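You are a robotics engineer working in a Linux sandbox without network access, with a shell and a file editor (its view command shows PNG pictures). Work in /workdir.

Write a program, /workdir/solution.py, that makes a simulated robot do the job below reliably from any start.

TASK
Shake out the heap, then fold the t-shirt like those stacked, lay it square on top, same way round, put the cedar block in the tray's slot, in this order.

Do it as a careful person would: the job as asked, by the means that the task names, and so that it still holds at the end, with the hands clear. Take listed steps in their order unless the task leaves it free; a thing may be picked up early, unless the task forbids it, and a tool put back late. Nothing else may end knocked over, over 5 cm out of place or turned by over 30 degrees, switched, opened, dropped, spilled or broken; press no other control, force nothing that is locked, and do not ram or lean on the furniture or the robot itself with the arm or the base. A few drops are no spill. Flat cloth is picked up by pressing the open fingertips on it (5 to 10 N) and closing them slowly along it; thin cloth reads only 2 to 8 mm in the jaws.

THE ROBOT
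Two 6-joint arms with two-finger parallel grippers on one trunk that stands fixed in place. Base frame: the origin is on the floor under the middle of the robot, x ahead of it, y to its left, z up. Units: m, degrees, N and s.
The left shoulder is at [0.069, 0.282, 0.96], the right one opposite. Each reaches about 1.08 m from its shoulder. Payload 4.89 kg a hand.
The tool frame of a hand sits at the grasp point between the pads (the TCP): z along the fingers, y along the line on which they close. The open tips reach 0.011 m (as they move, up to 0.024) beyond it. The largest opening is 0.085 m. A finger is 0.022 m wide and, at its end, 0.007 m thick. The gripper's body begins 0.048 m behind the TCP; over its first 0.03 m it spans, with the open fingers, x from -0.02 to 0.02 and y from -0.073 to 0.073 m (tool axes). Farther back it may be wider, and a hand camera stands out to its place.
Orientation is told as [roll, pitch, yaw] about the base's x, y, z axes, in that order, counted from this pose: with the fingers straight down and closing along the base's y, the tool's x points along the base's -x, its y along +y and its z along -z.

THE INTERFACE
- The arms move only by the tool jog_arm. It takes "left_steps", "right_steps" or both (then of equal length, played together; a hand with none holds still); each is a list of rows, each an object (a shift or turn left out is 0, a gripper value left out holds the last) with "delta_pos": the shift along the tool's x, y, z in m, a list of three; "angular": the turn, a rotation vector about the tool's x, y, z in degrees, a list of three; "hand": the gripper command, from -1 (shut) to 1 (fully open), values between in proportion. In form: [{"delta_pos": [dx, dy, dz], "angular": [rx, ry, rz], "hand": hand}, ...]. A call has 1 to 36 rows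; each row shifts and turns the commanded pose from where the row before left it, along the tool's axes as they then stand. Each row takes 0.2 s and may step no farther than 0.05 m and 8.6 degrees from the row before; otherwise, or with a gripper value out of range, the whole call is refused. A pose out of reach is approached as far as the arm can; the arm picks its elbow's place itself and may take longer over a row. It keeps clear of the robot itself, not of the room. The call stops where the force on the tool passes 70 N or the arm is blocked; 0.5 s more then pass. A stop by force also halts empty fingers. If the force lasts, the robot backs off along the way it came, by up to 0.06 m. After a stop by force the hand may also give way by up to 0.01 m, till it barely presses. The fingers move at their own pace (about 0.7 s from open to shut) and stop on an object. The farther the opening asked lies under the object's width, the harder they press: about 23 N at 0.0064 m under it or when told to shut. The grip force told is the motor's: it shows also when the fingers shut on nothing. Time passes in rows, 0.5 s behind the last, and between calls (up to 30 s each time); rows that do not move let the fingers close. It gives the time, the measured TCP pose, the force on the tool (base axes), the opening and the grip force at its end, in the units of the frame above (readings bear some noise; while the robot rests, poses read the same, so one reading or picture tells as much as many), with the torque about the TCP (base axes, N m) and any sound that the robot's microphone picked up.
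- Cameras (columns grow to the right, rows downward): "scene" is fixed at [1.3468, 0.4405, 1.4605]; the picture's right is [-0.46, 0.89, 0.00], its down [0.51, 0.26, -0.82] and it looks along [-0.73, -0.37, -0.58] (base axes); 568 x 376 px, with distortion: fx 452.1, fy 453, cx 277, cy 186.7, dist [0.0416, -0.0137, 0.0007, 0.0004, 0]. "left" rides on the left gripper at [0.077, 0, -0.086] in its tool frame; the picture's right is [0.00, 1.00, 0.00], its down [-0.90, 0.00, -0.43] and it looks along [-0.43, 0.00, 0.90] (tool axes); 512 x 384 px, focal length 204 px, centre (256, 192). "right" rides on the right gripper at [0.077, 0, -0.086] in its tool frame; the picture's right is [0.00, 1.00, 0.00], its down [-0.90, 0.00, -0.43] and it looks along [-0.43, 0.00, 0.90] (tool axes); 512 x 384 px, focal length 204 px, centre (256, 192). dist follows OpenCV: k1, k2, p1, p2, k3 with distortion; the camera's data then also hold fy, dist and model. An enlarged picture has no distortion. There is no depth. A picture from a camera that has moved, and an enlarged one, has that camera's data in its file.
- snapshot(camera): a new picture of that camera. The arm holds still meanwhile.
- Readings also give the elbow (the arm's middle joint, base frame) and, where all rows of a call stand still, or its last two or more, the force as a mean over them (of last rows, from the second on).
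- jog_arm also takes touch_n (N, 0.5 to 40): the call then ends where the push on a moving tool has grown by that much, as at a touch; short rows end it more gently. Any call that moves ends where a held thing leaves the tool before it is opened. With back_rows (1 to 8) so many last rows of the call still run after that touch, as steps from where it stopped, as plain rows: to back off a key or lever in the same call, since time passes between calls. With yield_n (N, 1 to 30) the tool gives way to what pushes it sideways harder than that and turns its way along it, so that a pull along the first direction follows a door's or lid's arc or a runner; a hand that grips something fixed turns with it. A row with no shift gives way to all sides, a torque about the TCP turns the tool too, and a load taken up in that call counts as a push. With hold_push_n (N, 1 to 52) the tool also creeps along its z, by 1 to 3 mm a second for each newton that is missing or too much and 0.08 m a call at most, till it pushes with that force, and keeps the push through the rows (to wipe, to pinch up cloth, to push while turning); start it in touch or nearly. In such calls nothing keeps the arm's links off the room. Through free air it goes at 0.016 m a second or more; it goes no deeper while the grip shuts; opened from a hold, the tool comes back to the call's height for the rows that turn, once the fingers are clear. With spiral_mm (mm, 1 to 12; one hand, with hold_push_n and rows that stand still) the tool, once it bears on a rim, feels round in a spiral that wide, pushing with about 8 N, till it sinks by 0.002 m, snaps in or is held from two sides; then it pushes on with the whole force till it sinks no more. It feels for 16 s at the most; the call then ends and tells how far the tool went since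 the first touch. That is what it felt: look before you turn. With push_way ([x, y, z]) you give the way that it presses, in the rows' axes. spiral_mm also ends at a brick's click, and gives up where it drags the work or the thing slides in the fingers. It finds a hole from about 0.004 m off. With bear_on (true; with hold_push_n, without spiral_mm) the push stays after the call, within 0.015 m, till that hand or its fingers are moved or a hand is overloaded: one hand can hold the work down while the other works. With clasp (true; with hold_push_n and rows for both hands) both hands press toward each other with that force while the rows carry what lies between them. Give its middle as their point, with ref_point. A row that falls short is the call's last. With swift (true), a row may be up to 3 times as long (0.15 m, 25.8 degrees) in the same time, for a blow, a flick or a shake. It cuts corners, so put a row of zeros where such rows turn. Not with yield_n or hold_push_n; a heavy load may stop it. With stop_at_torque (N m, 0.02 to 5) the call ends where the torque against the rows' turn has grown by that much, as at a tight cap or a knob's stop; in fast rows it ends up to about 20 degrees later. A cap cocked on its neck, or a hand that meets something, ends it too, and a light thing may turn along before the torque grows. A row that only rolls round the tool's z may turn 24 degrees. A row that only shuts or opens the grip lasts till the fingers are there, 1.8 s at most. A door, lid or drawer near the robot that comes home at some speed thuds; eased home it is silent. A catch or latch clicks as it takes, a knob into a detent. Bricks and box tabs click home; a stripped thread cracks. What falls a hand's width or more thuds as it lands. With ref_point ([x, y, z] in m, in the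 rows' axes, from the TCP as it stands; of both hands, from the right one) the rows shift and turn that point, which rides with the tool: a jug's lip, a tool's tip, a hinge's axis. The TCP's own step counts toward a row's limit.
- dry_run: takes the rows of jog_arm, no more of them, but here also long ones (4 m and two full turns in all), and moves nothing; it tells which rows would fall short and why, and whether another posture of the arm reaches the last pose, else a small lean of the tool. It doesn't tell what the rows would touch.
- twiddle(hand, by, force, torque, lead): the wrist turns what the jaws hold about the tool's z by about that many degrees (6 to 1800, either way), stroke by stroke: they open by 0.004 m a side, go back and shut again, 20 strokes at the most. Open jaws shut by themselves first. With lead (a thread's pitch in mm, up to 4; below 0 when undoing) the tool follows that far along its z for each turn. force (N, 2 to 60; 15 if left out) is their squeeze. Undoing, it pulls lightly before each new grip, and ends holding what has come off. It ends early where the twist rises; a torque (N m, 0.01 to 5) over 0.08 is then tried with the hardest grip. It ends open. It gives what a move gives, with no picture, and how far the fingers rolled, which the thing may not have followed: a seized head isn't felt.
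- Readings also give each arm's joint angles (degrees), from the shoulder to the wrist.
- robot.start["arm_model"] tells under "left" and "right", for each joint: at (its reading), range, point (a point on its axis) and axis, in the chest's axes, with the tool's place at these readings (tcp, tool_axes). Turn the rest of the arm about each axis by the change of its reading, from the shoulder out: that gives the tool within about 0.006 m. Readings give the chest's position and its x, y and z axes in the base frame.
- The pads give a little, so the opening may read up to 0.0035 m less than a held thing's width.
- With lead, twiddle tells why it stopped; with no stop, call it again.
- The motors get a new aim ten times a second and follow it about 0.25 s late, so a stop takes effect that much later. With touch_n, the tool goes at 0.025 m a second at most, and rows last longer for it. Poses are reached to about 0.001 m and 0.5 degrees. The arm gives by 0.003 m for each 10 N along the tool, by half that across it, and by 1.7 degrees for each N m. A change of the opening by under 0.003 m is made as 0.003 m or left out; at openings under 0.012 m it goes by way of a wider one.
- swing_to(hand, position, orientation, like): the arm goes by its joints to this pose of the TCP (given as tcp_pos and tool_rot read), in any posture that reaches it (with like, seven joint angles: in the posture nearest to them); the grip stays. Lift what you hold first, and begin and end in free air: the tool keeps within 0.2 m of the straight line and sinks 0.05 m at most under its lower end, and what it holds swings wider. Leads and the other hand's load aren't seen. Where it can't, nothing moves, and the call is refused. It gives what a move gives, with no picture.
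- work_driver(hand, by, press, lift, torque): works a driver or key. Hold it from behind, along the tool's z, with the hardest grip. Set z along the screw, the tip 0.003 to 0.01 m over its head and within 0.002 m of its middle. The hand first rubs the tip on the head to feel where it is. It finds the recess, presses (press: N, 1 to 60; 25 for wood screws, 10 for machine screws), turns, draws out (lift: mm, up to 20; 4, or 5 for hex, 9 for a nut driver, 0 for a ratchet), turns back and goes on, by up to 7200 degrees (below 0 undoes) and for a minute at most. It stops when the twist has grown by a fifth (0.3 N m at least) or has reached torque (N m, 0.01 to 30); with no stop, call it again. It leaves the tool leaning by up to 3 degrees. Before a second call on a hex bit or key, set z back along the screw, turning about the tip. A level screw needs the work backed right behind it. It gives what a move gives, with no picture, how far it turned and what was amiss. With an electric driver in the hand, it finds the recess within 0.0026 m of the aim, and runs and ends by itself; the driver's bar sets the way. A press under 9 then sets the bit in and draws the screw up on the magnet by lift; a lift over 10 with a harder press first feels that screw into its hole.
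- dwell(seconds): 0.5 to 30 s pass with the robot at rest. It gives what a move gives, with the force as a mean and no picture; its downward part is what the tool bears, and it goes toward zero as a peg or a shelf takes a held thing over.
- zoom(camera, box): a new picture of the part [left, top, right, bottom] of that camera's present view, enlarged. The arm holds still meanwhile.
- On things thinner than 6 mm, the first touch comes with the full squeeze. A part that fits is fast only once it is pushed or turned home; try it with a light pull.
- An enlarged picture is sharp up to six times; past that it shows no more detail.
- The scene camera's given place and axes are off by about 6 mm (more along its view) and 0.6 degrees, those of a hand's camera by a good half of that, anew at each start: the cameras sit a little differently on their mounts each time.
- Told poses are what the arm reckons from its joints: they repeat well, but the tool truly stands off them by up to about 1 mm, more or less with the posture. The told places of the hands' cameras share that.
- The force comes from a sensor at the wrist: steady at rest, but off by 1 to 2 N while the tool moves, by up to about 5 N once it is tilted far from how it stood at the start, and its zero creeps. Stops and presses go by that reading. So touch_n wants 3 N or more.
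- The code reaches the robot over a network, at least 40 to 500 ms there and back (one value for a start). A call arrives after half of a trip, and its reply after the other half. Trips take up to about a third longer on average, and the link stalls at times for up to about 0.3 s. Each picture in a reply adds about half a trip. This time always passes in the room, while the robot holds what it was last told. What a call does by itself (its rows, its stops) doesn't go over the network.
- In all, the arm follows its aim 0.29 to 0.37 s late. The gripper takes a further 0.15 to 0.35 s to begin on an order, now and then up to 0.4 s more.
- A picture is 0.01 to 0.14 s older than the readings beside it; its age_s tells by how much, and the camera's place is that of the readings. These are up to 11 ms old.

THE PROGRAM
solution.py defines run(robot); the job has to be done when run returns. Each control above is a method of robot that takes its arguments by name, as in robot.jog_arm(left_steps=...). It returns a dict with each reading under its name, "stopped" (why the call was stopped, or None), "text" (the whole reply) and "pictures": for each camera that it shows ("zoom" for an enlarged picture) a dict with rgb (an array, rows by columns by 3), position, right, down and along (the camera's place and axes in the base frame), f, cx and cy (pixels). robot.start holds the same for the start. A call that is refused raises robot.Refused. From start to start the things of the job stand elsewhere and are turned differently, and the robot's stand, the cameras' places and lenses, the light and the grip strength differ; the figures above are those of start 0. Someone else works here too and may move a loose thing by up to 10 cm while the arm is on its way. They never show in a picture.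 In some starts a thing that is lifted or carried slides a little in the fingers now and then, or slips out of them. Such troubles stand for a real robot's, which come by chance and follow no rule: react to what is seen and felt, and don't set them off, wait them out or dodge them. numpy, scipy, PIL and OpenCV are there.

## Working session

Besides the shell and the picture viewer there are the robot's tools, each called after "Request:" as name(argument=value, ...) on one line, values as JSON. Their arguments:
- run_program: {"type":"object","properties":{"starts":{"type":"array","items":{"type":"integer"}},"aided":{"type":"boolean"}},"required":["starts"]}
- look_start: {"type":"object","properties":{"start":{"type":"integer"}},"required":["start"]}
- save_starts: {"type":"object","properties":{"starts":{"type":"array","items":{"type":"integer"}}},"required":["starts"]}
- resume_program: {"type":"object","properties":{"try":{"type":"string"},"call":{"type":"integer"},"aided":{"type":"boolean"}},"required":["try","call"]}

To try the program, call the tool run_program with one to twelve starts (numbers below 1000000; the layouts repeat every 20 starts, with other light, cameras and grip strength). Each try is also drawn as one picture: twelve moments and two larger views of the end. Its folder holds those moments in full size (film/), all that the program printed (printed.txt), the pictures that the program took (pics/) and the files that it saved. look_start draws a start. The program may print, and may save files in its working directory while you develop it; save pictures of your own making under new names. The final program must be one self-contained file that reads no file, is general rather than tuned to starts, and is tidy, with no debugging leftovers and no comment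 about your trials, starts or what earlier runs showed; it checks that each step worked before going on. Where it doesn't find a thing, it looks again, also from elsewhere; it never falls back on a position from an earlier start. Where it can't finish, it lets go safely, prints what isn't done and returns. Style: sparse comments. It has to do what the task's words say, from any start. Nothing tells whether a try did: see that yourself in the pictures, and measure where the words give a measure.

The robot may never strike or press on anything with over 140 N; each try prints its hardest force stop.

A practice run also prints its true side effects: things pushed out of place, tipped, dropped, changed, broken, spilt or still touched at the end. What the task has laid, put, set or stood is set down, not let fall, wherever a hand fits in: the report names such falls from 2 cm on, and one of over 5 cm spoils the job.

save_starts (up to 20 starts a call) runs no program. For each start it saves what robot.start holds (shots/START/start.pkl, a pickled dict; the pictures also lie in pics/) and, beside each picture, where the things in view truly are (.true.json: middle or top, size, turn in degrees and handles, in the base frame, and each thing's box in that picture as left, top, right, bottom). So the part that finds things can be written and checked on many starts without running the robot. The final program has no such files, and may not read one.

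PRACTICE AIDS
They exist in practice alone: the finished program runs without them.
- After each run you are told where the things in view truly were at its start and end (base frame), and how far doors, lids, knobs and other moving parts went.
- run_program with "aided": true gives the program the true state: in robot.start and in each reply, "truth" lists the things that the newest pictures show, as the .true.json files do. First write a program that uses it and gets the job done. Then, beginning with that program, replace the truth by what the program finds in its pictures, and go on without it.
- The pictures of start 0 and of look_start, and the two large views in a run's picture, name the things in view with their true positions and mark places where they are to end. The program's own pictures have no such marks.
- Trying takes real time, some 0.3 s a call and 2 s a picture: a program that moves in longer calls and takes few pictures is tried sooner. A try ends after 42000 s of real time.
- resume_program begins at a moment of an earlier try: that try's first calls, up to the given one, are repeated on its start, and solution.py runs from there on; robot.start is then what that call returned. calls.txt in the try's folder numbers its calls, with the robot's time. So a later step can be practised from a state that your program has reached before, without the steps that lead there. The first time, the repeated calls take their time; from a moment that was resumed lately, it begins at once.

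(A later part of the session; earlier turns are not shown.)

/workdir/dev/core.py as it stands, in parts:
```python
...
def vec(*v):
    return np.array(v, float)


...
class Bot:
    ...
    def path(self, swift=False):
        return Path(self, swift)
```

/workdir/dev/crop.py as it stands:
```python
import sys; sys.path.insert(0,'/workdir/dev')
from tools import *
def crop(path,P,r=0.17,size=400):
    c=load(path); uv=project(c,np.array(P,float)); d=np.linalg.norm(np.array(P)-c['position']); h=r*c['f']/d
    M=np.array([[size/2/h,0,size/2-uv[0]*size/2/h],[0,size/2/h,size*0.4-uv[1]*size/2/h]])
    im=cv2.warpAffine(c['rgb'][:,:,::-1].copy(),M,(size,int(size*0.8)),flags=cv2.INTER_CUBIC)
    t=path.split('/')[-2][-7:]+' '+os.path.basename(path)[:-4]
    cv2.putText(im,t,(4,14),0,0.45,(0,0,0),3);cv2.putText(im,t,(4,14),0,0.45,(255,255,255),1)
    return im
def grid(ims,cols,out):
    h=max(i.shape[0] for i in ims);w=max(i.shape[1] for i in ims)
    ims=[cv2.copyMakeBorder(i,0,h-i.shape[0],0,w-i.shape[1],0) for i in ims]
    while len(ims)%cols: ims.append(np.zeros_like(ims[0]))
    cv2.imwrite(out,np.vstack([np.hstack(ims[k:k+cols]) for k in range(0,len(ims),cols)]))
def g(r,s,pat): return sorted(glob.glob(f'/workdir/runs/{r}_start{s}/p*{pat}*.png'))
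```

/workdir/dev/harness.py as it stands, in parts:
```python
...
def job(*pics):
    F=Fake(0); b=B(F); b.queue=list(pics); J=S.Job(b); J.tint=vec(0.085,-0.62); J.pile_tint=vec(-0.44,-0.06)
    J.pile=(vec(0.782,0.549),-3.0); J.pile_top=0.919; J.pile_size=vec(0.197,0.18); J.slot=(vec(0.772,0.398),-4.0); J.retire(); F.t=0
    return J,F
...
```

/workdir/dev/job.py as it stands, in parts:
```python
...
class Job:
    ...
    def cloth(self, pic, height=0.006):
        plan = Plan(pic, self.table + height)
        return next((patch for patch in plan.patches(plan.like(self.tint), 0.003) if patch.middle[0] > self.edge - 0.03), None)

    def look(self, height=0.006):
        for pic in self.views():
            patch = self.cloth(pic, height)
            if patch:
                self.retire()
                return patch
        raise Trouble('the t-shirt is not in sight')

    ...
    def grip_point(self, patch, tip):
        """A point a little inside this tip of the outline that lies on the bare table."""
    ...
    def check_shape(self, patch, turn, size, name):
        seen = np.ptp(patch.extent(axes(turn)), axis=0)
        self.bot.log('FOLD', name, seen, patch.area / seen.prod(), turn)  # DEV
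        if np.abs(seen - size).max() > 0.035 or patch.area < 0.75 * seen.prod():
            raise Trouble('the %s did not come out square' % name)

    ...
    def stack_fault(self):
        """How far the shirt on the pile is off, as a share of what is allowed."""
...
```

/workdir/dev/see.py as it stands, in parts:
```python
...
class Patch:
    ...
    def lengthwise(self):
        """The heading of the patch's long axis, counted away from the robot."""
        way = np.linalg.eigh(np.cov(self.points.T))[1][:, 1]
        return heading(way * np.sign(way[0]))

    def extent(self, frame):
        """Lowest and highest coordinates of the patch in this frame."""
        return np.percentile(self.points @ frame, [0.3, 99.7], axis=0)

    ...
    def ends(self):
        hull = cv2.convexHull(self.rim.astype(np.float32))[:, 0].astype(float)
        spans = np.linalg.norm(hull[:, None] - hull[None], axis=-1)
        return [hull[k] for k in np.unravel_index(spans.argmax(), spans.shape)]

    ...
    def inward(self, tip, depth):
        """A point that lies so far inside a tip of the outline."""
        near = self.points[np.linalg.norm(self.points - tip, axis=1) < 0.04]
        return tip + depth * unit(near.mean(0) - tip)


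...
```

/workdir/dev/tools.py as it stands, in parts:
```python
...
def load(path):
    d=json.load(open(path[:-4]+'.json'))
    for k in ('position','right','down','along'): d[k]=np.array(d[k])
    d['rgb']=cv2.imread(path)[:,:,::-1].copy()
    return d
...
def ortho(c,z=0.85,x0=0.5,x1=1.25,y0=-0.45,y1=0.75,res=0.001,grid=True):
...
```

```bash
cd /workdir/dev; grep -E "^(TRAY|STACKED|FOLD)" ../runs/010_start{7,8,2}/log.txt; cat > t14.py <<'E'
from harness import *
import re
def mk(s,n):
    d=f'/workdir/runs/010_start{s}/'
    line=[l for l in open(d+'log.txt') if l.startswith('survey')][0]
    nums=[float(x) for x in re.findall(r'-?\d+\.\d+',line)]
    pic=load(glob.glob(d+f'p{n:02d}_*.png')[0]); J,F=job(pic); J.table,J.edge,J.tint=nums[0],nums[1],vec(*nums[2:4])
    J.pile_size=vec(*nums[10:12]); J.pile_top=nums[9]
    tr=[l for l in open(d+'log.txt') if l.startswith('TRAY')]
    if tr:
        t=[float(x) for x in re.findall(r'-?\d+\.\d+',tr[-1])]; J.pile=(vec(*t[2:4]),t[4]); J.slot=(vec(*t[5:7]),t[7])
    return J
for s,n in ((7,31),(8,32)):
    J=mk(s,n); print(s,J.stack_fault())
for s,n in ((7,22),(8,22),(2,30)):
    J=mk(s,n); p=J.look(); t=p.lengthwise()
    J.check_shape(p,t,vec(0.38,J.pile_size[1]),'side')
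for s,n in ((7,25),(8,25),(2,33)):
    J=mk(s,n); J.check_shape(J.look(0.015),0.,J.pile_size,'cross')
J=mk(0,10); p=J.cloth(J.bot.queue[0]); print(p.middle,p.area,p.extent(np.eye(2)))
for s in (0,1,2,3,7,8):
    J=mk(s,5); p=J.look(); print(s,[(e.round(3),J.grip_point(p,e).round(3),p.inward(e,0.02).round(3)) for e in p.ends()])
E
python3 t14.py
```

```text
../runs/010_start7/log.txt:FOLD1 4.03 [0.623, 0.063] [0.998, -0.058]
../runs/010_start7/log.txt:FOLD2 [0.826, 0.051] [0.377, 0.165] -3.5
../runs/010_start7/log.txt:FOLD3 [0.729, 0.054] [0.189, 0.177] -5.0 -2.779
../runs/010_start7/log.txt:TRAY [-0.035, -0.183] ([0.737, 0.363], -2.0) ([0.733, 0.213], -2.5)
../runs/010_start7/log.txt:STACKED [0.737, 0.361] [0.188, 0.183] -3.5 ([0.737, 0.363], -2.0)
../runs/010_start8/log.txt:FOLD1 4.211 [0.618, 0.059] [0.999, -0.034]
../runs/010_start8/log.txt:FOLD2 [0.824, 0.057] [0.382, 0.168] 0.5
../runs/010_start8/log.txt:FOLD3 [0.711, 0.048] [0.199, 0.18] 1.0 2.077
../runs/010_start8/log.txt:TRAY [-0.035, -0.153] ([0.735, 0.366], -6.0) ([0.722, 0.214], -6.0)
../runs/010_start8/log.txt:STACKED [0.726, 0.361] [0.191, 0.193] -5.0 ([0.735, 0.366], -6.0)
../runs/010_start2/log.txt:FOLD1 4.013 [0.593, 0.052] [1.0, 0.001]
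../runs/010_start2/log.txt:FOLD2 [0.794, 0.045] [0.374, 0.168] -2.0
../runs/010_start2/log.txt:FOLD3 [0.699, 0.047] [0.188, 0.172] 0.0 1.587
STACKED [-0.092 -0.089] [0.092 0.085] [-0.094 -0.1  ] [0.102 0.09 ] [ 0.015 -0.001] [0.274 0.541 0.61  0.614] (array([0.737, 0.363]), -2.0) [0.198 0.181]
7 0.6142341485587435
STACKED [-0.103 -0.097] [0.085 0.09 ] [-0.105 -0.104] [0.09  0.095] [0.008 0.005] [0.58  0.453 0.44  0.32 ] (array([0.735, 0.366]), -6.0) [0.199 0.183]
8 0.5804582539179326
FOLD side [0.383 0.165] 0.9715332331804903 -2.791048784164209
FOLD side [0.387 0.165] 0.9735274705851233 2.0847601672725578
FOLD side [0.378 0.169] 0.918069882807242 1.6110942412696196
FOLD cross [0.186 0.18 ] 0.9219832735961752 0.0
FOLD cross [0.194 0.176] 0.981958762886596 0.0
FOLD cross [0.182 0.166] 0.9792135575268087 0.0
[0.779 0.049] 0.052284 [[ 0.686 -0.202]
 [ 0.882  0.22 ]]
0 [(array([ 0.898, -0.026]), array([ 0.884, -0.012]), array([ 0.883, -0.013])), (array([0.768, 0.148]), array([0.776, 0.13 ]), array([0.777, 0.13 ]))]
1 [(array([ 0.876, -0.004]), array([0.866, 0.014]), array([0.867, 0.014])), (array([0.758, 0.164]), array([0.77 , 0.148]), array([0.771, 0.149]))]
2 [(array([ 0.894, -0.028]), array([ 0.88 , -0.014]), array([ 0.879, -0.014])), (array([0.764, 0.146]), array([0.774, 0.128]), array([0.773, 0.128]))]
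3 [(array([ 0.896, -0.026]), array([ 0.88 , -0.012]), array([ 0.881, -0.013])), (array([0.766, 0.148]), array([0.774, 0.13 ]), array([0.775, 0.13 ]))]
7 [(array([ 0.88 , -0.002]), array([0.872, 0.016]), array([0.871, 0.016])), (array([0.762, 0.166]), array([0.774, 0.142]), array([0.775, 0.15 ]))]
8 [(array([0.88, 0.  ]), array([0.87 , 0.018]), array([0.871, 0.018])), (array([0.758, 0.168]), array([0.77 , 0.142]), array([0.771, 0.153]))]
```

Request:
run_program(starts=[10,12,14,4,5,6], aided=true)

```text
start 10: the program ran to its end; ended at 360 s after 150 calls; force stops 0; side effects: child tee is still touched; picture: runs/011_start10/film.png
truly, at the start (base frame, m): yellow t-shirt middle [0.819, 0.076, 0.887], its own corners (two of the hem, then the upper outer ends) [[0.752, 0.043, 0.854], [0.821, 0.041, 0.852], [0.883, 0.003, 0.855], [0.784, 0.165, 0.855]], the middle of its top edge [0.882, 0.12, 0.859], 18% lying open; cedar block middle [0.734, -0.266, 0.86], turned -91.0 degrees; tray's slot top [0.74, 0.387, 0.858], turned -94.0 degrees; wooden tray middle [0.747, 0.496, 0.859], turned -94.0 degrees; folded green t-shirt middle [0.751, 0.538, 0.909], turned -94.0 degrees; folded white t-shirt middle [0.752, 0.543, 0.888], turned -93.0 degrees; folded blue t-shirt middle [0.746, 0.537, 0.868], turned -95.0 degrees
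truly, at the end (base frame, m): yellow t-shirt middle [0.721, 0.049, 0.861], its own corners (two of the hem, then the upper outer ends) [[0.663, 0.279, 0.866], [0.803, 0.095, 0.864], [0.666, -0.163, 0.858], [0.87, 0.161, 0.853]], the middle of its top edge [0.785, -0.062, 0.852], 55% lying open; cedar block middle [0.734, -0.266, 0.86], turned -91.0 degrees; tray's slot top [0.728, 0.392, 0.858], turned -94.0 degrees; wooden tray middle [0.737, 0.501, 0.859], turned -94.0 degrees; folded blue t-shirt middle [0.735, 0.542, 0.868], turned -96.0 degrees; folded green t-shirt middle [0.74, 0.543, 0.909], turned -94.0 degrees; folded white t-shirt middle [0.742, 0.548, 0.888], turned -93.0 degrees; eyelet press ram middle [1.07, -0.23, 0.959], slid to -0.0 (shut 0.0, open 0.022)
truly, parts that move: eyelet press lever turns from 0 (shut) to 50 (open) degrees: -0 at the start, -0 to -0 on the way, -0 at the end; work table second drawer slides from 0 (shut) to 296 (open) mm: 0 at the start, 0 to 0 on the way, 0 at the end; work table third drawer slides from 0 (shut) to 296 (open) mm: 0 at the start, 0 to 0 on the way, 0 at the end; eyelet press ram slides from 0 (shut) to 22 (open) mm: -0 at the start, -0 to -0 on the way, -0 at the end; parcel scale tare button slides from 0 (shut) to 2 (open) mm: -0 at the start, -0 to -0 on the way, -0 at the end; label printer power switch turns from -7 (shut) to 7 (open) degrees: -7 at the start, -7 to -7 on the way, -7 at the end; label printer lid turns from 0 (shut) to 100 (open) degrees: -0 at the start, -0 to -0 on the way, -0 at the end; heat press heat dial turns from 0 (shut) to 180 (open) degrees: 0 at the start, 0 to 0 on the way, 0 at the end
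Starting over with the t-shirt: it does not lie neatly on the pile
cap

start 12: the program ran to its end; ended at 294 s after 127 calls; force stops 0; side effects: child tee is still touched; picture: runs/011_start12/film.png
truly, at the start (base frame, m): yellow t-shirt middle [0.819, 0.076, 0.887], its own corners (two of the hem, then the upper outer ends) [[0.752, 0.043, 0.854], [0.821, 0.041, 0.852], [0.883, 0.003, 0.855], [0.784, 0.165, 0.855]], the middle of its top edge [0.882, 0.12, 0.859], 18% lying open; cedar block middle [0.708, -0.229, 0.86], turned -93.0 degrees; tray's slot top [0.755, 0.37, 0.858], turned -87.0 degrees; folded green t-shirt middle [0.747, 0.52, 0.909], turned -87.0 degrees; wooden tray middle [0.749, 0.479, 0.859], turned -87.0 degrees; folded white t-shirt middle [0.748, 0.528, 0.888], turned -85.0 degrees; folded blue t-shirt middle [0.743, 0.52, 0.868], turned -88.0 degrees
truly, at the end (base frame, m): yellow t-shirt middle [0.705, 0.069, 0.858], its own corners (two of the hem, then the upper outer ends) [[0.634, -0.159, 0.869], [0.651, 0.01, 0.851], [0.617, 0.284, 0.864], [0.889, -0.02, 0.86]], the middle of its top edge [0.781, 0.17, 0.854], 58% lying open; cedar block middle [0.708, -0.229, 0.86], turned -93.0 degrees; tray's slot top [0.755, 0.37, 0.858], turned -87.0 degrees; wooden tray middle [0.749, 0.479, 0.859], turned -87.0 degrees; folded blue t-shirt middle [0.743, 0.52, 0.868], turned -88.0 degrees; folded green t-shirt middle [0.747, 0.52, 0.909], turned -87.0 degrees; folded white t-shirt middle [0.748, 0.528, 0.888], turned -85.0 degrees; eyelet press ram middle [1.07, -0.23, 0.959], slid to -0.0 (shut 0.0, open 0.022)
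truly, parts that move: eyelet press lever turns from 0 (shut) to 50 (open) degrees: -0 at the start, -0 to -0 on the way, -0 at the end; work table second drawer slides from 0 (shut) to 296 (open) mm: 0 at the start, 0 to 0 on the way, 0 at the end; work table third drawer slides from 0 (shut) to 296 (open) mm: 0 at the start, 0 to 0 on the way, 0 at the end; eyelet press ram slides from 0 (shut) to 22 (open) mm: -0 at the start, -0 to -0 on the way, -0 at the end; label printer power switch turns from -7 (shut) to 7 (open) degrees: -7 at the start, -7 to -7 on the way, -7 at the end; label printer lid turns from 0 (shut) to 100 (open) degrees: -0 at the start, -0 to -0 on the way, -0 at the end; heat press heat dial turns from 0 (shut) to 180 (open) degrees: 0 at the start, 0 to 0 on the way, 0 at the end
Gripping again: a hand got no hold of the cloth
Starting over with the t-shirt: the right hand has lost the cloth
Spreading the t-shirt again: a hand got no hold of the cloth
cap

start 14: the program ran to its end; ended at 325 s after 166 calls; force stops 0; side effects: none; picture: runs/011_start14/film.png
truly, at the start (base frame, m): yellow t-shirt middle [0.819, 0.076, 0.887], its own corners (two of the hem, then the upper outer ends) [[0.752, 0.043, 0.854], [0.821, 0.041, 0.852], [0.883, 0.003, 0.855], [0.784, 0.165, 0.855]], the middle of its top edge [0.882, 0.12, 0.859], 18% lying open; cedar block middle [0.728, -0.24, 0.86], turned -85.0 degrees; tray's slot top [0.744, 0.393, 0.858], turned -90.0 degrees
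truly, at the end (base frame, m): yellow t-shirt middle [0.759, 0.54, 0.928], its own corners (two of the hem, then the upper outer ends) [[0.832, 0.577, 0.928], [0.814, 0.462, 0.917], [0.851, 0.456, 0.882], [0.763, 0.542, 0.927]], the middle of its top edge [0.846, 0.595, 0.921], 35% lying open; cedar block middle [0.763, 0.4, 0.868], turned -89.0 degrees; tray's slot top [0.761, 0.399, 0.858], turned -89.0 degrees; eyelet press lever middle [1.045, -0.23, 1.149], turned to -0.0 degrees (shut 0.0, open 50.0)
truly, parts that move: eyelet press lever turns from 0 (shut) to 50 (open) degrees: -0 at the start, -0 to -0 on the way, -0 at the end; work table third drawer slides from 0 (shut) to 296 (open) mm: 0 at the start, 0 to 0 on the way, 0 at the end; work table second drawer slides from 0 (shut) to 296 (open) mm: 0 at the start, 0 to 0 on the way, 0 at the end; eyelet press ram slides from 0 (shut) to 22 (open) mm: -0 at the start, -0 to -0 on the way, -0 at the end; label printer power switch turns from -7 (shut) to 7 (open) degrees: -7 at the start, -7 to -7 on the way, -7 at the end; heat press heat dial turns from 0 (shut) to 180 (open) degrees: 0 at the start, 0 to 0 on the way, 0 at the end; label printer lid turns from 0 (shut) to 100 (open) degrees: -0 at the start, -0 to -0 on the way, -0 at the end
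Done: the t-shirt is on the pile and the cedar block in the slot.

start 4: the program ran to its end; ended at 310 s after 147 calls; force stops 0; side effects: child tee is still touched; picture: runs/011_start4/film.png
truly, at the start (base frame, m): yellow t-shirt middle [0.821, 0.065, 0.887], its own corners (two of the hem, then the upper outer ends) [[0.888, 0.098, 0.854], [0.819, 0.1, 0.852], [0.756, 0.138, 0.855], [0.856, -0.025, 0.855]], the middle of its top edge [0.758, 0.02, 0.859], 18% lying open; cedar block middle [0.721, -0.262, 0.86], turned -61.0 degrees; tray's slot top [0.752, 0.392, 0.858], turned -92.0 degrees
truly, at the end (base frame, m): yellow t-shirt middle [0.795, 0.035, 0.856], its own corners (two of the hem, then the upper outer ends) [[0.992, 0.095, 0.86], [0.989, -0.075, 0.855], [0.719, -0.165, 0.851], [0.705, 0.124, 0.867]], the middle of its top edge [0.624, 0.045, 0.852], 73% lying open; cedar block middle [0.721, -0.262, 0.86], turned -61.0 degrees; tray's slot top [0.752, 0.392, 0.858], turned -92.0 degrees; parcel scale tare button middle [1.264, 0.155, 0.869], slid to -0.0 (shut 0.0, open 0.002); label printer power switch middle [1.29, 0.041, 0.922], turned to -7.0 degrees (shut -7.0, open 7.0); eyelet press ram middle [1.07, -0.23, 0.959], slid to -0.0 (shut 0.0, open 0.022); label printer print button middle [1.29, -0.054, 0.92], slid to -0.0 (shut 0.0, open 0.002); label printer middle [1.305, -0.009, 0.884], turned -90.0 degrees; wooden tray middle [0.756, 0.501, 0.859], turned -92.0 degrees; parcel scale middle [1.35, 0.211, 0.859], turned -90.0 degrees; eyelet press lever middle [1.045, -0.23, 1.149], turned to -0.0 degrees (shut 0.0, open 50.0); label printer lid middle [1.366, -0.009, 0.945], turned to -0.0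 degrees (shut 0.0, open 100.0)
truly, parts that move: eyelet press lever turns from 0 (shut) to 50 (open) degrees: -0 at the start, -0 to -0 on the way, -0 at the end; work table second drawer slides from 0 (shut) to 296 (open) mm: 0 at the start, 0 to 0 on the way, 0 at the end; work table third drawer slides from 0 (shut) to 296 (open) mm: 0 at the start, 0 to 0 on the way, 0 at the end; eyelet press ram slides from 0 (shut) to 22 (open) mm: -0 at the start, -0 to -0 on the way, -0 at the end; label printer print button slides from 0 (shut) to 2 (open) mm: -0 at the start, -0 to -0 on the way, -0 at the end; label printer power switch turns from -7 (shut) to 7 (open) degrees: -7 at the start, -7 to -7 on the way, -7 at the end; parcel scale tare button slides from 0 (shut) to 2 (open) mm: -0 at the start, -0 to -0 on the way, -0 at the end; label printer lid turns from 0 (shut) to 100 (open) degrees: -0 at the start, -0 to -0 on the way, -0 at the end
Starting over with the t-shirt: a point is out of reach
cap

start 5: the program ran to its end; ended at 349 s after 164 calls; force stops 0; side effects: none; picture: runs/011_start5/film.png
truly, at the start (base frame, m): yellow t-shirt middle [0.821, 0.065, 0.887], its own corners (two of the hem, then the upper outer ends) [[0.888, 0.097, 0.854], [0.819, 0.099, 0.852], [0.757, 0.137, 0.855], [0.856, -0.025, 0.855]], the middle of its top edge [0.758, 0.02, 0.859], 18% lying open; cedar block middle [0.703, -0.238, 0.86], turned -89.0 degrees; tray's slot top [0.752, 0.385, 0.858], turned -87.0 degrees; folded green t-shirt middle [0.743, 0.536, 0.909], turned -86.0 degrees; folded white t-shirt middle [0.744, 0.544, 0.888], turned -85.0 degrees; wooden tray middle [0.745, 0.494, 0.859], turned -87.0 degrees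; folded blue t-shirt middle [0.739, 0.535, 0.868], turned -88.0 degrees
truly, at the end (base frame, m): yellow t-shirt middle [0.749, 0.534, 0.928], its own corners (two of the hem, then the upper outer ends) [[0.817, 0.597, 0.927], [0.816, 0.451, 0.899], [0.838, 0.461, 0.918], [0.789, 0.577, 0.928]], the middle of its top edge [0.849, 0.564, 0.913], 36% lying open; cedar block middle [0.757, 0.384, 0.868], turned -87.0 degrees; tray's slot top [0.752, 0.385, 0.858], turned -87.0 degrees; eyelet press lever middle [1.045, -0.23, 1.149], turned to -0.0 degrees (shut 0.0, open 50.0)
truly, parts that move: eyelet press lever turns from 0 (shut) to 50 (open) degrees: -0 at the start, -0 to -0 on the way, -0 at the end; work table second drawer slides from 0 (shut) to 296 (open) mm: 0 at the start, 0 to 0 on the way, 0 at the end; work table third drawer slides from 0 (shut) to 296 (open) mm: 0 at the start, 0 to 0 on the way, 0 at the end; eyelet press ram slides from 0 (shut) to 22 (open) mm: -0 at the start, -0 to -0 on the way, -0 at the end; label printer power switch turns from -7 (shut) to 7 (open) degrees: -7 at the start, -7 to -7 on the way, -7 at the end; heat press heat dial turns from 0 (shut) to 180 (open) degrees: 0 at the start, 0 to 0 on the way, 0 at the end; label printer lid turns from 0 (shut) to 100 (open) degrees: -0 at the start, -0 to -0 on the way, -0 at the end
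Done: the t-shirt is on the pile and the cedar block in the slot.

start 6: the program ran to its end; ended at 234 s after 132 calls; force stops 0; side effects: none; picture: runs/011_start6/film.png
truly, at the start (base frame, m): yellow t-shirt middle [0.821, 0.065, 0.887], its own corners (two of the hem, then the upper outer ends) [[0.888, 0.097, 0.854], [0.819, 0.099, 0.852], [0.757, 0.137, 0.855], [0.856, -0.025, 0.855]], the middle of its top edge [0.758, 0.02, 0.859], 18% lying open; cedar block middle [0.737, -0.242, 0.86], turned -62.0 degrees; tray's slot top [0.793, 0.362, 0.858], turned -80.0 degrees
truly, at the end (base frame, m): yellow t-shirt middle [0.772, 0.503, 0.932], its own corners (two of the hem, then the upper outer ends) [[0.849, 0.555, 0.926], [0.85, 0.458, 0.927], [0.847, 0.494, 0.929], [0.809, 0.508, 0.927]], the middle of its top edge [0.87, 0.525, 0.918], 32% lying open; cedar block middle [0.798, 0.359, 0.868], turned -81.0 degrees; tray's slot top [0.794, 0.36, 0.858], turned -81.0 degrees; eyelet press lever middle [1.045, -0.23, 1.149], turned to -0.0 degrees (shut 0.0, open 50.0)
truly, parts that move: eyelet press lever turns from 0 (shut) to 50 (open) degrees: -0 at the start, -0 to -0 on the way, -0 at the end; work table second drawer slides from 0 (shut) to 296 (open) mm: 0 at the start, 0 to 0 on the way, 0 at the end; work table third drawer slides from 0 (shut) to 296 (open) mm: 0 at the start, 0 to 0 on the way, 0 at the end; eyelet press ram slides from 0 (shut) to 22 (open) mm: -0 at the start, -0 to -0 on the way, -0 at the end; label printer power switch turns from -7 (shut) to 7 (open) degrees: -7 at the start, -7 to -7 on the way, -7 at the end; label printer lid turns from 0 (shut) to 100 (open) degrees: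 -0 at the start, -0 to -0 on the way, -0 at the end; heat press heat dial turns from 0 (shut) to 180 (open) degrees: 0 at the start, 0 to 0 on the way, 0 at the end
Done: the t-shirt is on the pile and the cedar block in the slot.
```

```bash
cd /workdir/runs; for s in 10 12 14 4 5 6; do echo "=== $s"; grep -E "^(STATE|TROUBLE|FOLD|TRAY|STACKED)|pic p.*(state|fold|stacked_z)" 011_start$s/log.txt | cut -c1-230 | sed 's/   #[0-9]* pic//' ; done
```

```text
=== 10
 p07_state_zleft
STATE misfit 32.552 area 0.021 flat True origin [0.714, 0.18] d [-0.036, -0.999] front True sh False hem False off [0.094, 0.303, 0.227, 0.274] False
 p12_state_zleft
STATE misfit 6.061 area 0.071 flat False origin [0.502, 0.07] d [0.99, 0.143] front False sh False hem True off [0.101, 0.005, 0.003, 0.057] False
 p19_state_zleft
STATE misfit 7.409 area 0.109 flat True origin [0.623, 0.028] d [0.999, 0.054] front False sh True hem True off [0.009, 0.01, 0.001, 0.059] True
 p26_state_zleft
STATE misfit 8.298 area 0.109 flat True origin [0.631, 0.034] d [0.999, 0.047] front False sh True hem True off [0.009, 0.012, 0.001, 0.059] True
 p30_fold1_zleft
FOLD1 6.797 [0.631, 0.07] [0.998, -0.058]
 p34_fold2_zleft
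FOLD side folds [0.373, 0.182] 0.873 5.867
 p37_fold3_zleft
FOLD cross fold [0.183, 0.193] 0.924 5.867
TRAY [-0.0, -0.202] ([0.752, 0.533], -3.5) ([0.733, 0.39], -4.0)
TRAY [-0.0, -0.001] ([0.752, 0.335], -3.5) ([0.745, 0.19], -4.0)
 p45_stacked_zleft
STACKED [-0.083, -0.085] [0.096, 0.094] [-0.086, -0.096] [0.1, 0.099] [0.024, 0.01] [0.514, 0.521, 0.655, 0.969] ([0.752, 0.335], -3.5) [0.192, 0.177]
TROUBLE it does not lie neatly on the pile
 p54_state_zleft
STATE misfit 34.158 area 0.021 flat True origin [0.518, -0.266] d [0.841, 0.542] front True sh False hem False off [0.275, 0.116, 0.119, 0.274] False
=== 12
 p07_state_zleft
STATE misfit 32.584 area 0.021 flat True origin [1.138, 0.16] d [-0.997, -0.081] front True sh False hem False off [0.249, 0.108, 0.134, 0.292] False
 p12_state_zleft
STATE misfit 4.541 area 0.077 flat False origin [0.508, 0.042] d [0.986, 0.164] front False sh False hem True off [0.096, 0.005, 0.007, 0.014] False
 p19_state_zleft
STATE misfit 7.004 area 0.111 flat True origin [0.616, 0.039] d [1.0, 0.031] front False sh True hem True off [0.009, 0.005, 0.003, 0.038] True
 p23_fold1_zleft
FOLD1 6.051 [0.621, 0.058] [0.999, -0.049]
 p27_fold2_zleft
FOLD side folds [0.369, 0.168] 0.862 6.973
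TROUBLE the right hand has lost the cloth
 p32_state_zleft
STATE misfit 32.66 area 0.021 flat True origin [0.631, -0.339] d [0.159, 0.987] front True sh False hem False off [0.255, 0.139, 0.136, 0.292] False
TROUBLE a hand got no hold of the cloth
 p35_state_zleft
STATE misfit 34.11 area 0.02 flat True origin [0.456, 0.097] d [0.977, -0.212] front True sh False hem False off [0.252, 0.129, 0.136, 0.286] False
 p42_state_zleft
STATE misfit 9.627 area 0.061 flat False origin [0.794, 0.135] d [-0.874, -0.486] front None sh False hem False off [0.009, 0.026, 0.036, 0.013] False
 p48_state_zleft
STATE misfit 5.075 area 0.072 flat False origin [0.803, 0.191] d [-0.722, -0.691] front None sh True hem False off [0.003, 0.051, 0.095, 0.003] False
=== 14
 p07_state_zleft
STATE misfit 32.926 area 0.021 flat True origin [1.141, 0.174] d [-0.996, -0.087] front True sh False hem False off [0.246, 0.11, 0.134, 0.292] False
 p12_state_zleft
STATE misfit 21.55 area 0.044 flat False origin [0.68, 0.203] d [-0.335, -0.942] front None sh False hem False off [0.007, 0.094, 0.009, 0.057] False
 p19_state_zleft
STATE misfit 2.396 area 0.085 flat False origin [0.531, 0.044] d [0.999, 0.041] front None sh False hem True off [0.101, 0.005, 0.001, 0.006] False
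 p26_state_zleft
STATE misfit 6.368 area 0.11 flat True origin [0.617, 0.048] d [1.0, 0.01] front False sh True hem True off [0.007, 0.006, 0.001, 0.057] True
 p33_state_zleft
STATE misfit 8.272 area 0.108 flat True origin [0.629, 0.03] d [0.998, 0.066] front False sh True hem True off [0.003, 0.015, 0.001, 0.062] True
 p37_fold1_zleft
FOLD1 7.571 [0.629, 0.065] [0.999, -0.034]
 p41_fold2_zleft
FOLD side folds [0.375, 0.199] 0.821 9.375
 p44_fold3_zleft
FOLD cross fold [0.184, 0.195] 0.919 9.375
TRAY [-0.0, -0.21] ([0.744, 0.546], 0.0) ([0.747, 0.398], 0.0)
TRAY [-0.0, -0.008] ([0.745, 0.345], -0.5) ([0.735, 0.197], 0.5)
 p52_stacked_zleft
STACKED [-0.089, -0.111] [0.099, 0.094] [-0.099, -0.114] [0.109, 0.104] [-0.0, 0.017] [0.878, 1.101, 0.622, 0.687] ([0.745, 0.345], -0.5) [0.194, 0.177]
=== 4
 p07_state_zleft
STATE misfit 31.935 area 0.022 flat True origin [0.683, -0.231] d [0.273, 0.962] front True sh False hem False off [0.261, 0.112, 0.129, 0.275] False
 p12_state_zleft
STATE misfit 3.335 area 0.077 flat False origin [0.473, 0.046] d [1.0, -0.005] front True sh False hem True off [0.089, 0.005, 0.007, 0.009] False
 p19_state_zleft
STATE misfit 7.872 area 0.111 flat True origin [0.633, 0.057] d [1.0, -0.014] front False sh True hem True off [0.003, 0.006, 0.005, 0.037] True
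 p23_fold1_zleft
FOLD1 5.013 [0.631, 0.06] [1.0, -0.011]
 p27_fold2_zleft
FOLD side folds [0.373, 0.193] 0.821 6.991
TROUBLE a point is out of reach
 p31_state_zleft
STATE misfit 8.589 area 0.059 flat False origin [0.636, -0.019] d [0.998, 0.067] front None sh False hem False off [0.032, 0.001, 0.027, 0.059] False
 p37_state_zleft
STATE misfit 11.715 area 0.058 flat False origin [0.671, -0.136] d [-0.469, 0.883] front None sh False hem False off [0.009, 0.012, 0.049, 0.081] False
 p43_state_zleft
STATE misfit 16.988 area 0.049 flat False origin [0.684, -0.147] d [-0.434, 0.901] front None sh False hem False off [0.009, 0.092, 0.019, 0.087] False
 p49_state_zleft
STATE misfit 5.396 area 0.082 flat False origin [0.834, -0.066] d [-0.762, 0.648] front True sh True hem False off [0.005, 0.069, 0.077, 0.003] False
 p54_state_zleft
STATE misfit 7.946 area 0.107 flat False origin [0.599, 0.047] d [0.999, 0.037] front False sh True hem False off [0.007, 0.019, 0.015, 0.038] False
 p59_state_zleft
STATE misfit 8.425 area 0.11 flat True origin [0.604, 0.049] d [1.0, 0.02] front False sh True hem True off [0.008, 0.013, 0.005, 0.048] True
=== 5
 p07_state_zleft
STATE misfit 33.033 area 0.023 flat True origin [0.993, 0.348] d [-0.293, -0.956] front True sh False hem False off [0.248, 0.115, 0.124, 0.218] False
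 p12_state_zleft
STATE misfit 16.167 area 0.052 flat False origin [0.425, 0.15] d [0.882, -0.471] front True sh False hem False off [0.019, 0.015, 0.048, 0.083] False
 p18_state_zleft
STATE misfit 5.38 area 0.086 flat False origin [0.515, 0.035] d [0.998, 0.06] front True sh False hem True off [0.064, 0.006, 0.003, 0.007] False
 p26_state_zleft
STATE misfit 8.395 area 0.108 flat True origin [0.641, 0.034] d [0.999, 0.048] front False sh True hem True off [0.002, 0.005, 0.007, 0.071] True
 p33_state_zleft
STATE misfit 6.732 area 0.112 flat True origin [0.621, 0.027] d [0.998, 0.062] front False sh True hem True off [0.001, 0.003, 0.005, 0.066] True
 p37_fold1_zleft
FOLD1 5.853 [0.625, 0.03] [0.999, 0.034]
 p41_fold2_zleft
FOLD side folds [0.385, 0.195] 0.883 7.536
 p44_fold3_zleft
FOLD cross fold [0.188, 0.209] 0.922 7.536
TRAY [-0.0, -0.2] ([0.743, 0.537], 3.0) ([0.756, 0.385], 3.5)
TRAY [-0.0, -0.001] ([0.742, 0.339], 3.5) ([0.756, 0.187], 4.0)
 p52_stacked_zleft
STACKED [-0.092, -0.11] [0.099, 0.111] [-0.098, -0.115] [0.113, 0.124] [0.012, 0.006] [0.766, 1.501, 0.786, 0.496] ([0.742, 0.339], 3.5) [0.2, 0.183]
=== 6
 p07_state_zleft
STATE misfit 33.38 area 0.022 flat True origin [0.688, -0.233] d [0.275, 0.961] front True sh False hem False off [0.259, 0.109, 0.129, 0.272] False
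 p12_state_zleft
STATE misfit 3.191 area 0.079 flat False origin [0.505, 0.065] d [0.99, -0.14] front True sh False hem True off [0.112, 0.003, 0.005, 0.009] False
 p20_state_zleft
STATE misfit 6.957 area 0.114 flat True origin [0.632, 0.01] d [0.997, 0.073] front False sh True hem True off [0.002, 0.005, 0.006, 0.039] True
 p24_fold1_zleft
FOLD1 5.91 [0.633, 0.027] [1.0, 0.028]
 p28_fold2_zleft
FOLD side folds [0.381, 0.187] 0.894 6.957
 p31_fold3_zleft
FOLD cross fold [0.185, 0.189] 0.94 6.957
TRAY [-0.03, -0.169] ([0.768, 0.508], 10.0) ([0.797, 0.361], 10.0)
TRAY [-0.0, -0.002] ([0.738, 0.34], 9.0) ([0.768, 0.193], 9.0)
 p39_stacked_zleft
STACKED [-0.092, -0.104] [0.1, 0.094] [-0.094, -0.113] [0.112, 0.099] [0.003, 0.002] [0.475, 0.568, 0.697, 0.138] ([0.738, 0.34], 9.0) [0.2, 0.184]
```

```bash
cd /workdir/dev; cat > v1.py <<'E'
from crop import *
import sys
r=sys.argv[1]; starts=[int(x) for x in sys.argv[2:]]
rows=[]
for s in starts:
    fs=sorted(glob.glob(f'/workdir/runs/{r}_start{s}/p*.png'))
    k=[i for i,f in enumerate(fs) if 'fold1_z' in f]
    if not k: continue
    k=k[0]
    st=[f for f in fs[:k] if 'state_z' in f][-1]
    sel=[st,fs[k]]+[([f for f in fs[k:] if t in f] or [None])[0] for t in ('fold2_z','fold3_z','stacked_z')]
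    for f in sel:
        if f is None: rows.append(np.zeros((285,380,3),np.uint8)); continue
        im=cv2.resize(cv2.imread(f),(380,285),interpolation=cv2.INTER_AREA)
        t=f'{s} '+os.path.basename(f)[:-4]
        cv2.putText(im,t,(4,14),0,0.45,(0,0,0),3);cv2.putText(im,t,(4,14),0,0.45,(255,255,255),1); rows.append(im)
grid(rows,5,'a.png')
E
python3 v1.py 011 10 12 14 4 5 6
```

```text
(no output)
```

View /workdir/dev/a.png

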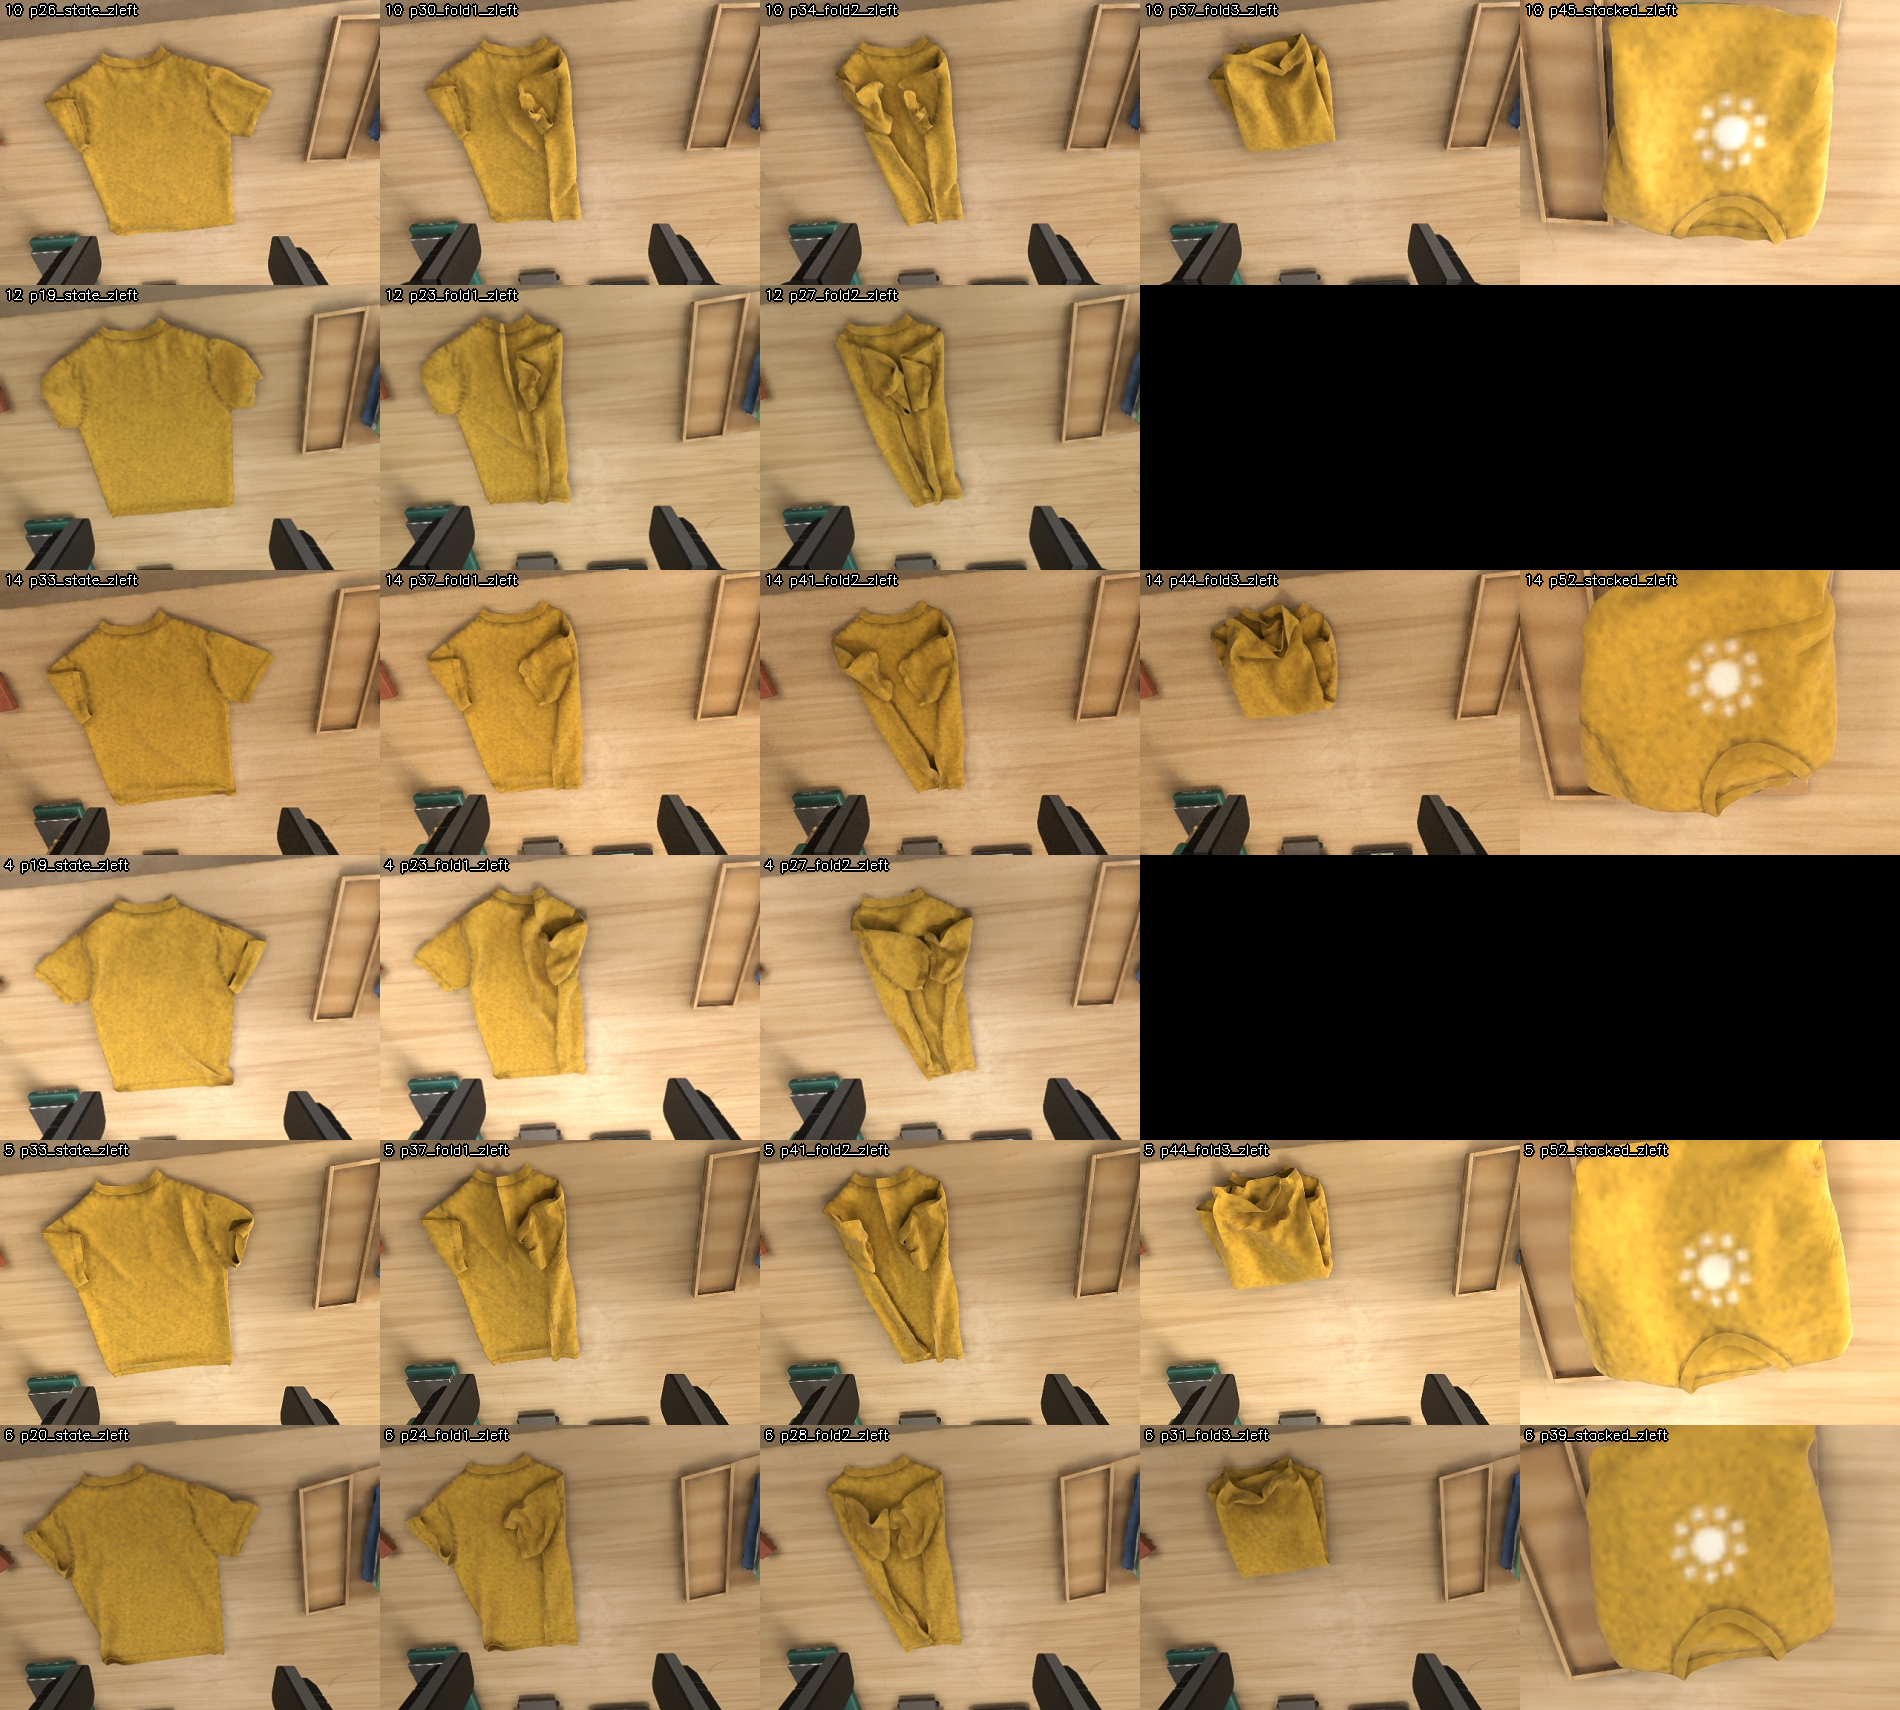

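```bash
cd /workdir/dev; cat > v2.py <<'E'
from crop import *
import sys
rows=[]
for a in sys.argv[1:]:
    r,s=a.split(':')
    fs=sorted(glob.glob(f'/workdir/runs/{r}_start{s}/p*.png'))
    k=[i for i,f in enumerate(fs) if 'fold1_z' in f]
    if not k: continue
    k=k[0]
    st=[f for f in fs[:k] if 'state_z' in f][-1]
    sel=[st,fs[k]]+[([f for f in fs[k:] if t in f] or [None])[0] for t in ('fold2_z','fold3_z')]
    for f in sel:
        if f is None: rows.append(np.zeros((10,10,3),np.uint8)); continue
        im=ortho(load(f),0.857,0.58,1.04,-0.2,0.3,0.0013)
        t=f'{a} '+os.path.basename(f)[:-4]
        cv2.putText(im,t,(34,28),0,0.45,(0,0,0),3);cv2.putText(im,t,(34,28),0,0.45,(255,255,255),1); rows.append(im)
grid(rows,4,'a.png')
E
python3 v2.py 010:7 010:8 011:14 011:5 011:6; diff <(sed -n '/def fold_over/,/def fold_in_half/p' job_010.py) <(sed -n '/def fold_over/,/def fold_in_half/p' job.py)
```

```text
15,17c15,17
<             path.by(dict.fromkeys(HANDS, at(0.008 * way, 0)), gaps=dict.fromkeys(HANDS, gap))
<         path.wait(1, dict.fromkeys(HANDS, 0.03)).by(dict.fromkeys(HANDS, at(0.025 * way, 0.004)), speed=0.08)
<         return self.look(path.by(dict.fromkeys(HANDS, vec(-0.025, 0, 0.05))))
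---
>             path.by(both(at(0.008 * way, 0)), gaps=both(gap))
>         path.wait(1, both(0.03)).by(both(at(0.025 * way, 0.004)), speed=0.08)
>         self.retire(path.by(both(vec(-0.025, 0, 0.05))))
19c19
<     def fold_side(self, lie, hand, second):
---
>     def fold_side(self, lie, hand, underlay):
21c21
<         out = SIDE[hand] * lie.frame[:, 1]
---
>         patch, along, out = self.look(), lie.frame[:, 0], SIDE[hand] * lie.frame[:, 1]
22a23
>         length = (patch.edge(lie.origin + Tee.LENGTH * along + 0.11 * out, along, 0.05) - lie.origin) @ along
24,31c25,29
<         for h, down, inset, width, height in ((hand, Tee.LENGTH - 0.028, 0.024, half - V['taper'], 0.014),
<                                               (OTHER[hand], V['down'], 0.03, half - 0.002, 0.028 if second else 0.02)):
<             spine = lie.origin + down * lie.frame[:, 0]
<             found = lie.patch.edge(spine + 0.16 * out, out, 0.08)
<             if found is None:
<                 raise Trouble('the side of the shirt is not where it was expected')
<             point = found - inset * out
<             flaps[h] = (point, (point - spine) @ out - (width + 0.005), height, heading(lie.frame[:, 0]))
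---
>         for h, down, inset, width, height in ((hand, min(length - 0.028, 0.98 - lie.origin[0]), 0.024, half - V['taper'], 0.014),
>                                               (OTHER[hand], 0.12, 0.03, half + V['wide'], 0.02 + underlay)):
>             spine = lie.origin + down * along
>             point = patch.edge(spine + 0.16 * out, out, 0.08) - inset * out
>             flaps[h] = (point, (point - spine) @ out - (width + 0.005), height, heading(along))
34,35c32,33
<         roll = Rotation.from_rotvec(SIDE[hand] * V['roll'] * at(lie.frame[:, 0], 0), degrees=True).as_matrix()
<         return self.fold_over(flaps, -out, lambda h, R: R if h == hand else roll @ R, gap=0.032, least_lean=15, onward=onward)
---
>         roll = Rotation.from_rotvec(SIDE[hand] * 45 * at(along, 0), degrees=True).as_matrix()
>         self.fold_over(flaps, -out, lambda h, R: R if h == hand else roll @ R, gap=0.032, least_lean=15, onward=onward)
37c35
<     def fold_in_half(self, patch, turn):
---
>     def fold_in_half(self, turn):
```

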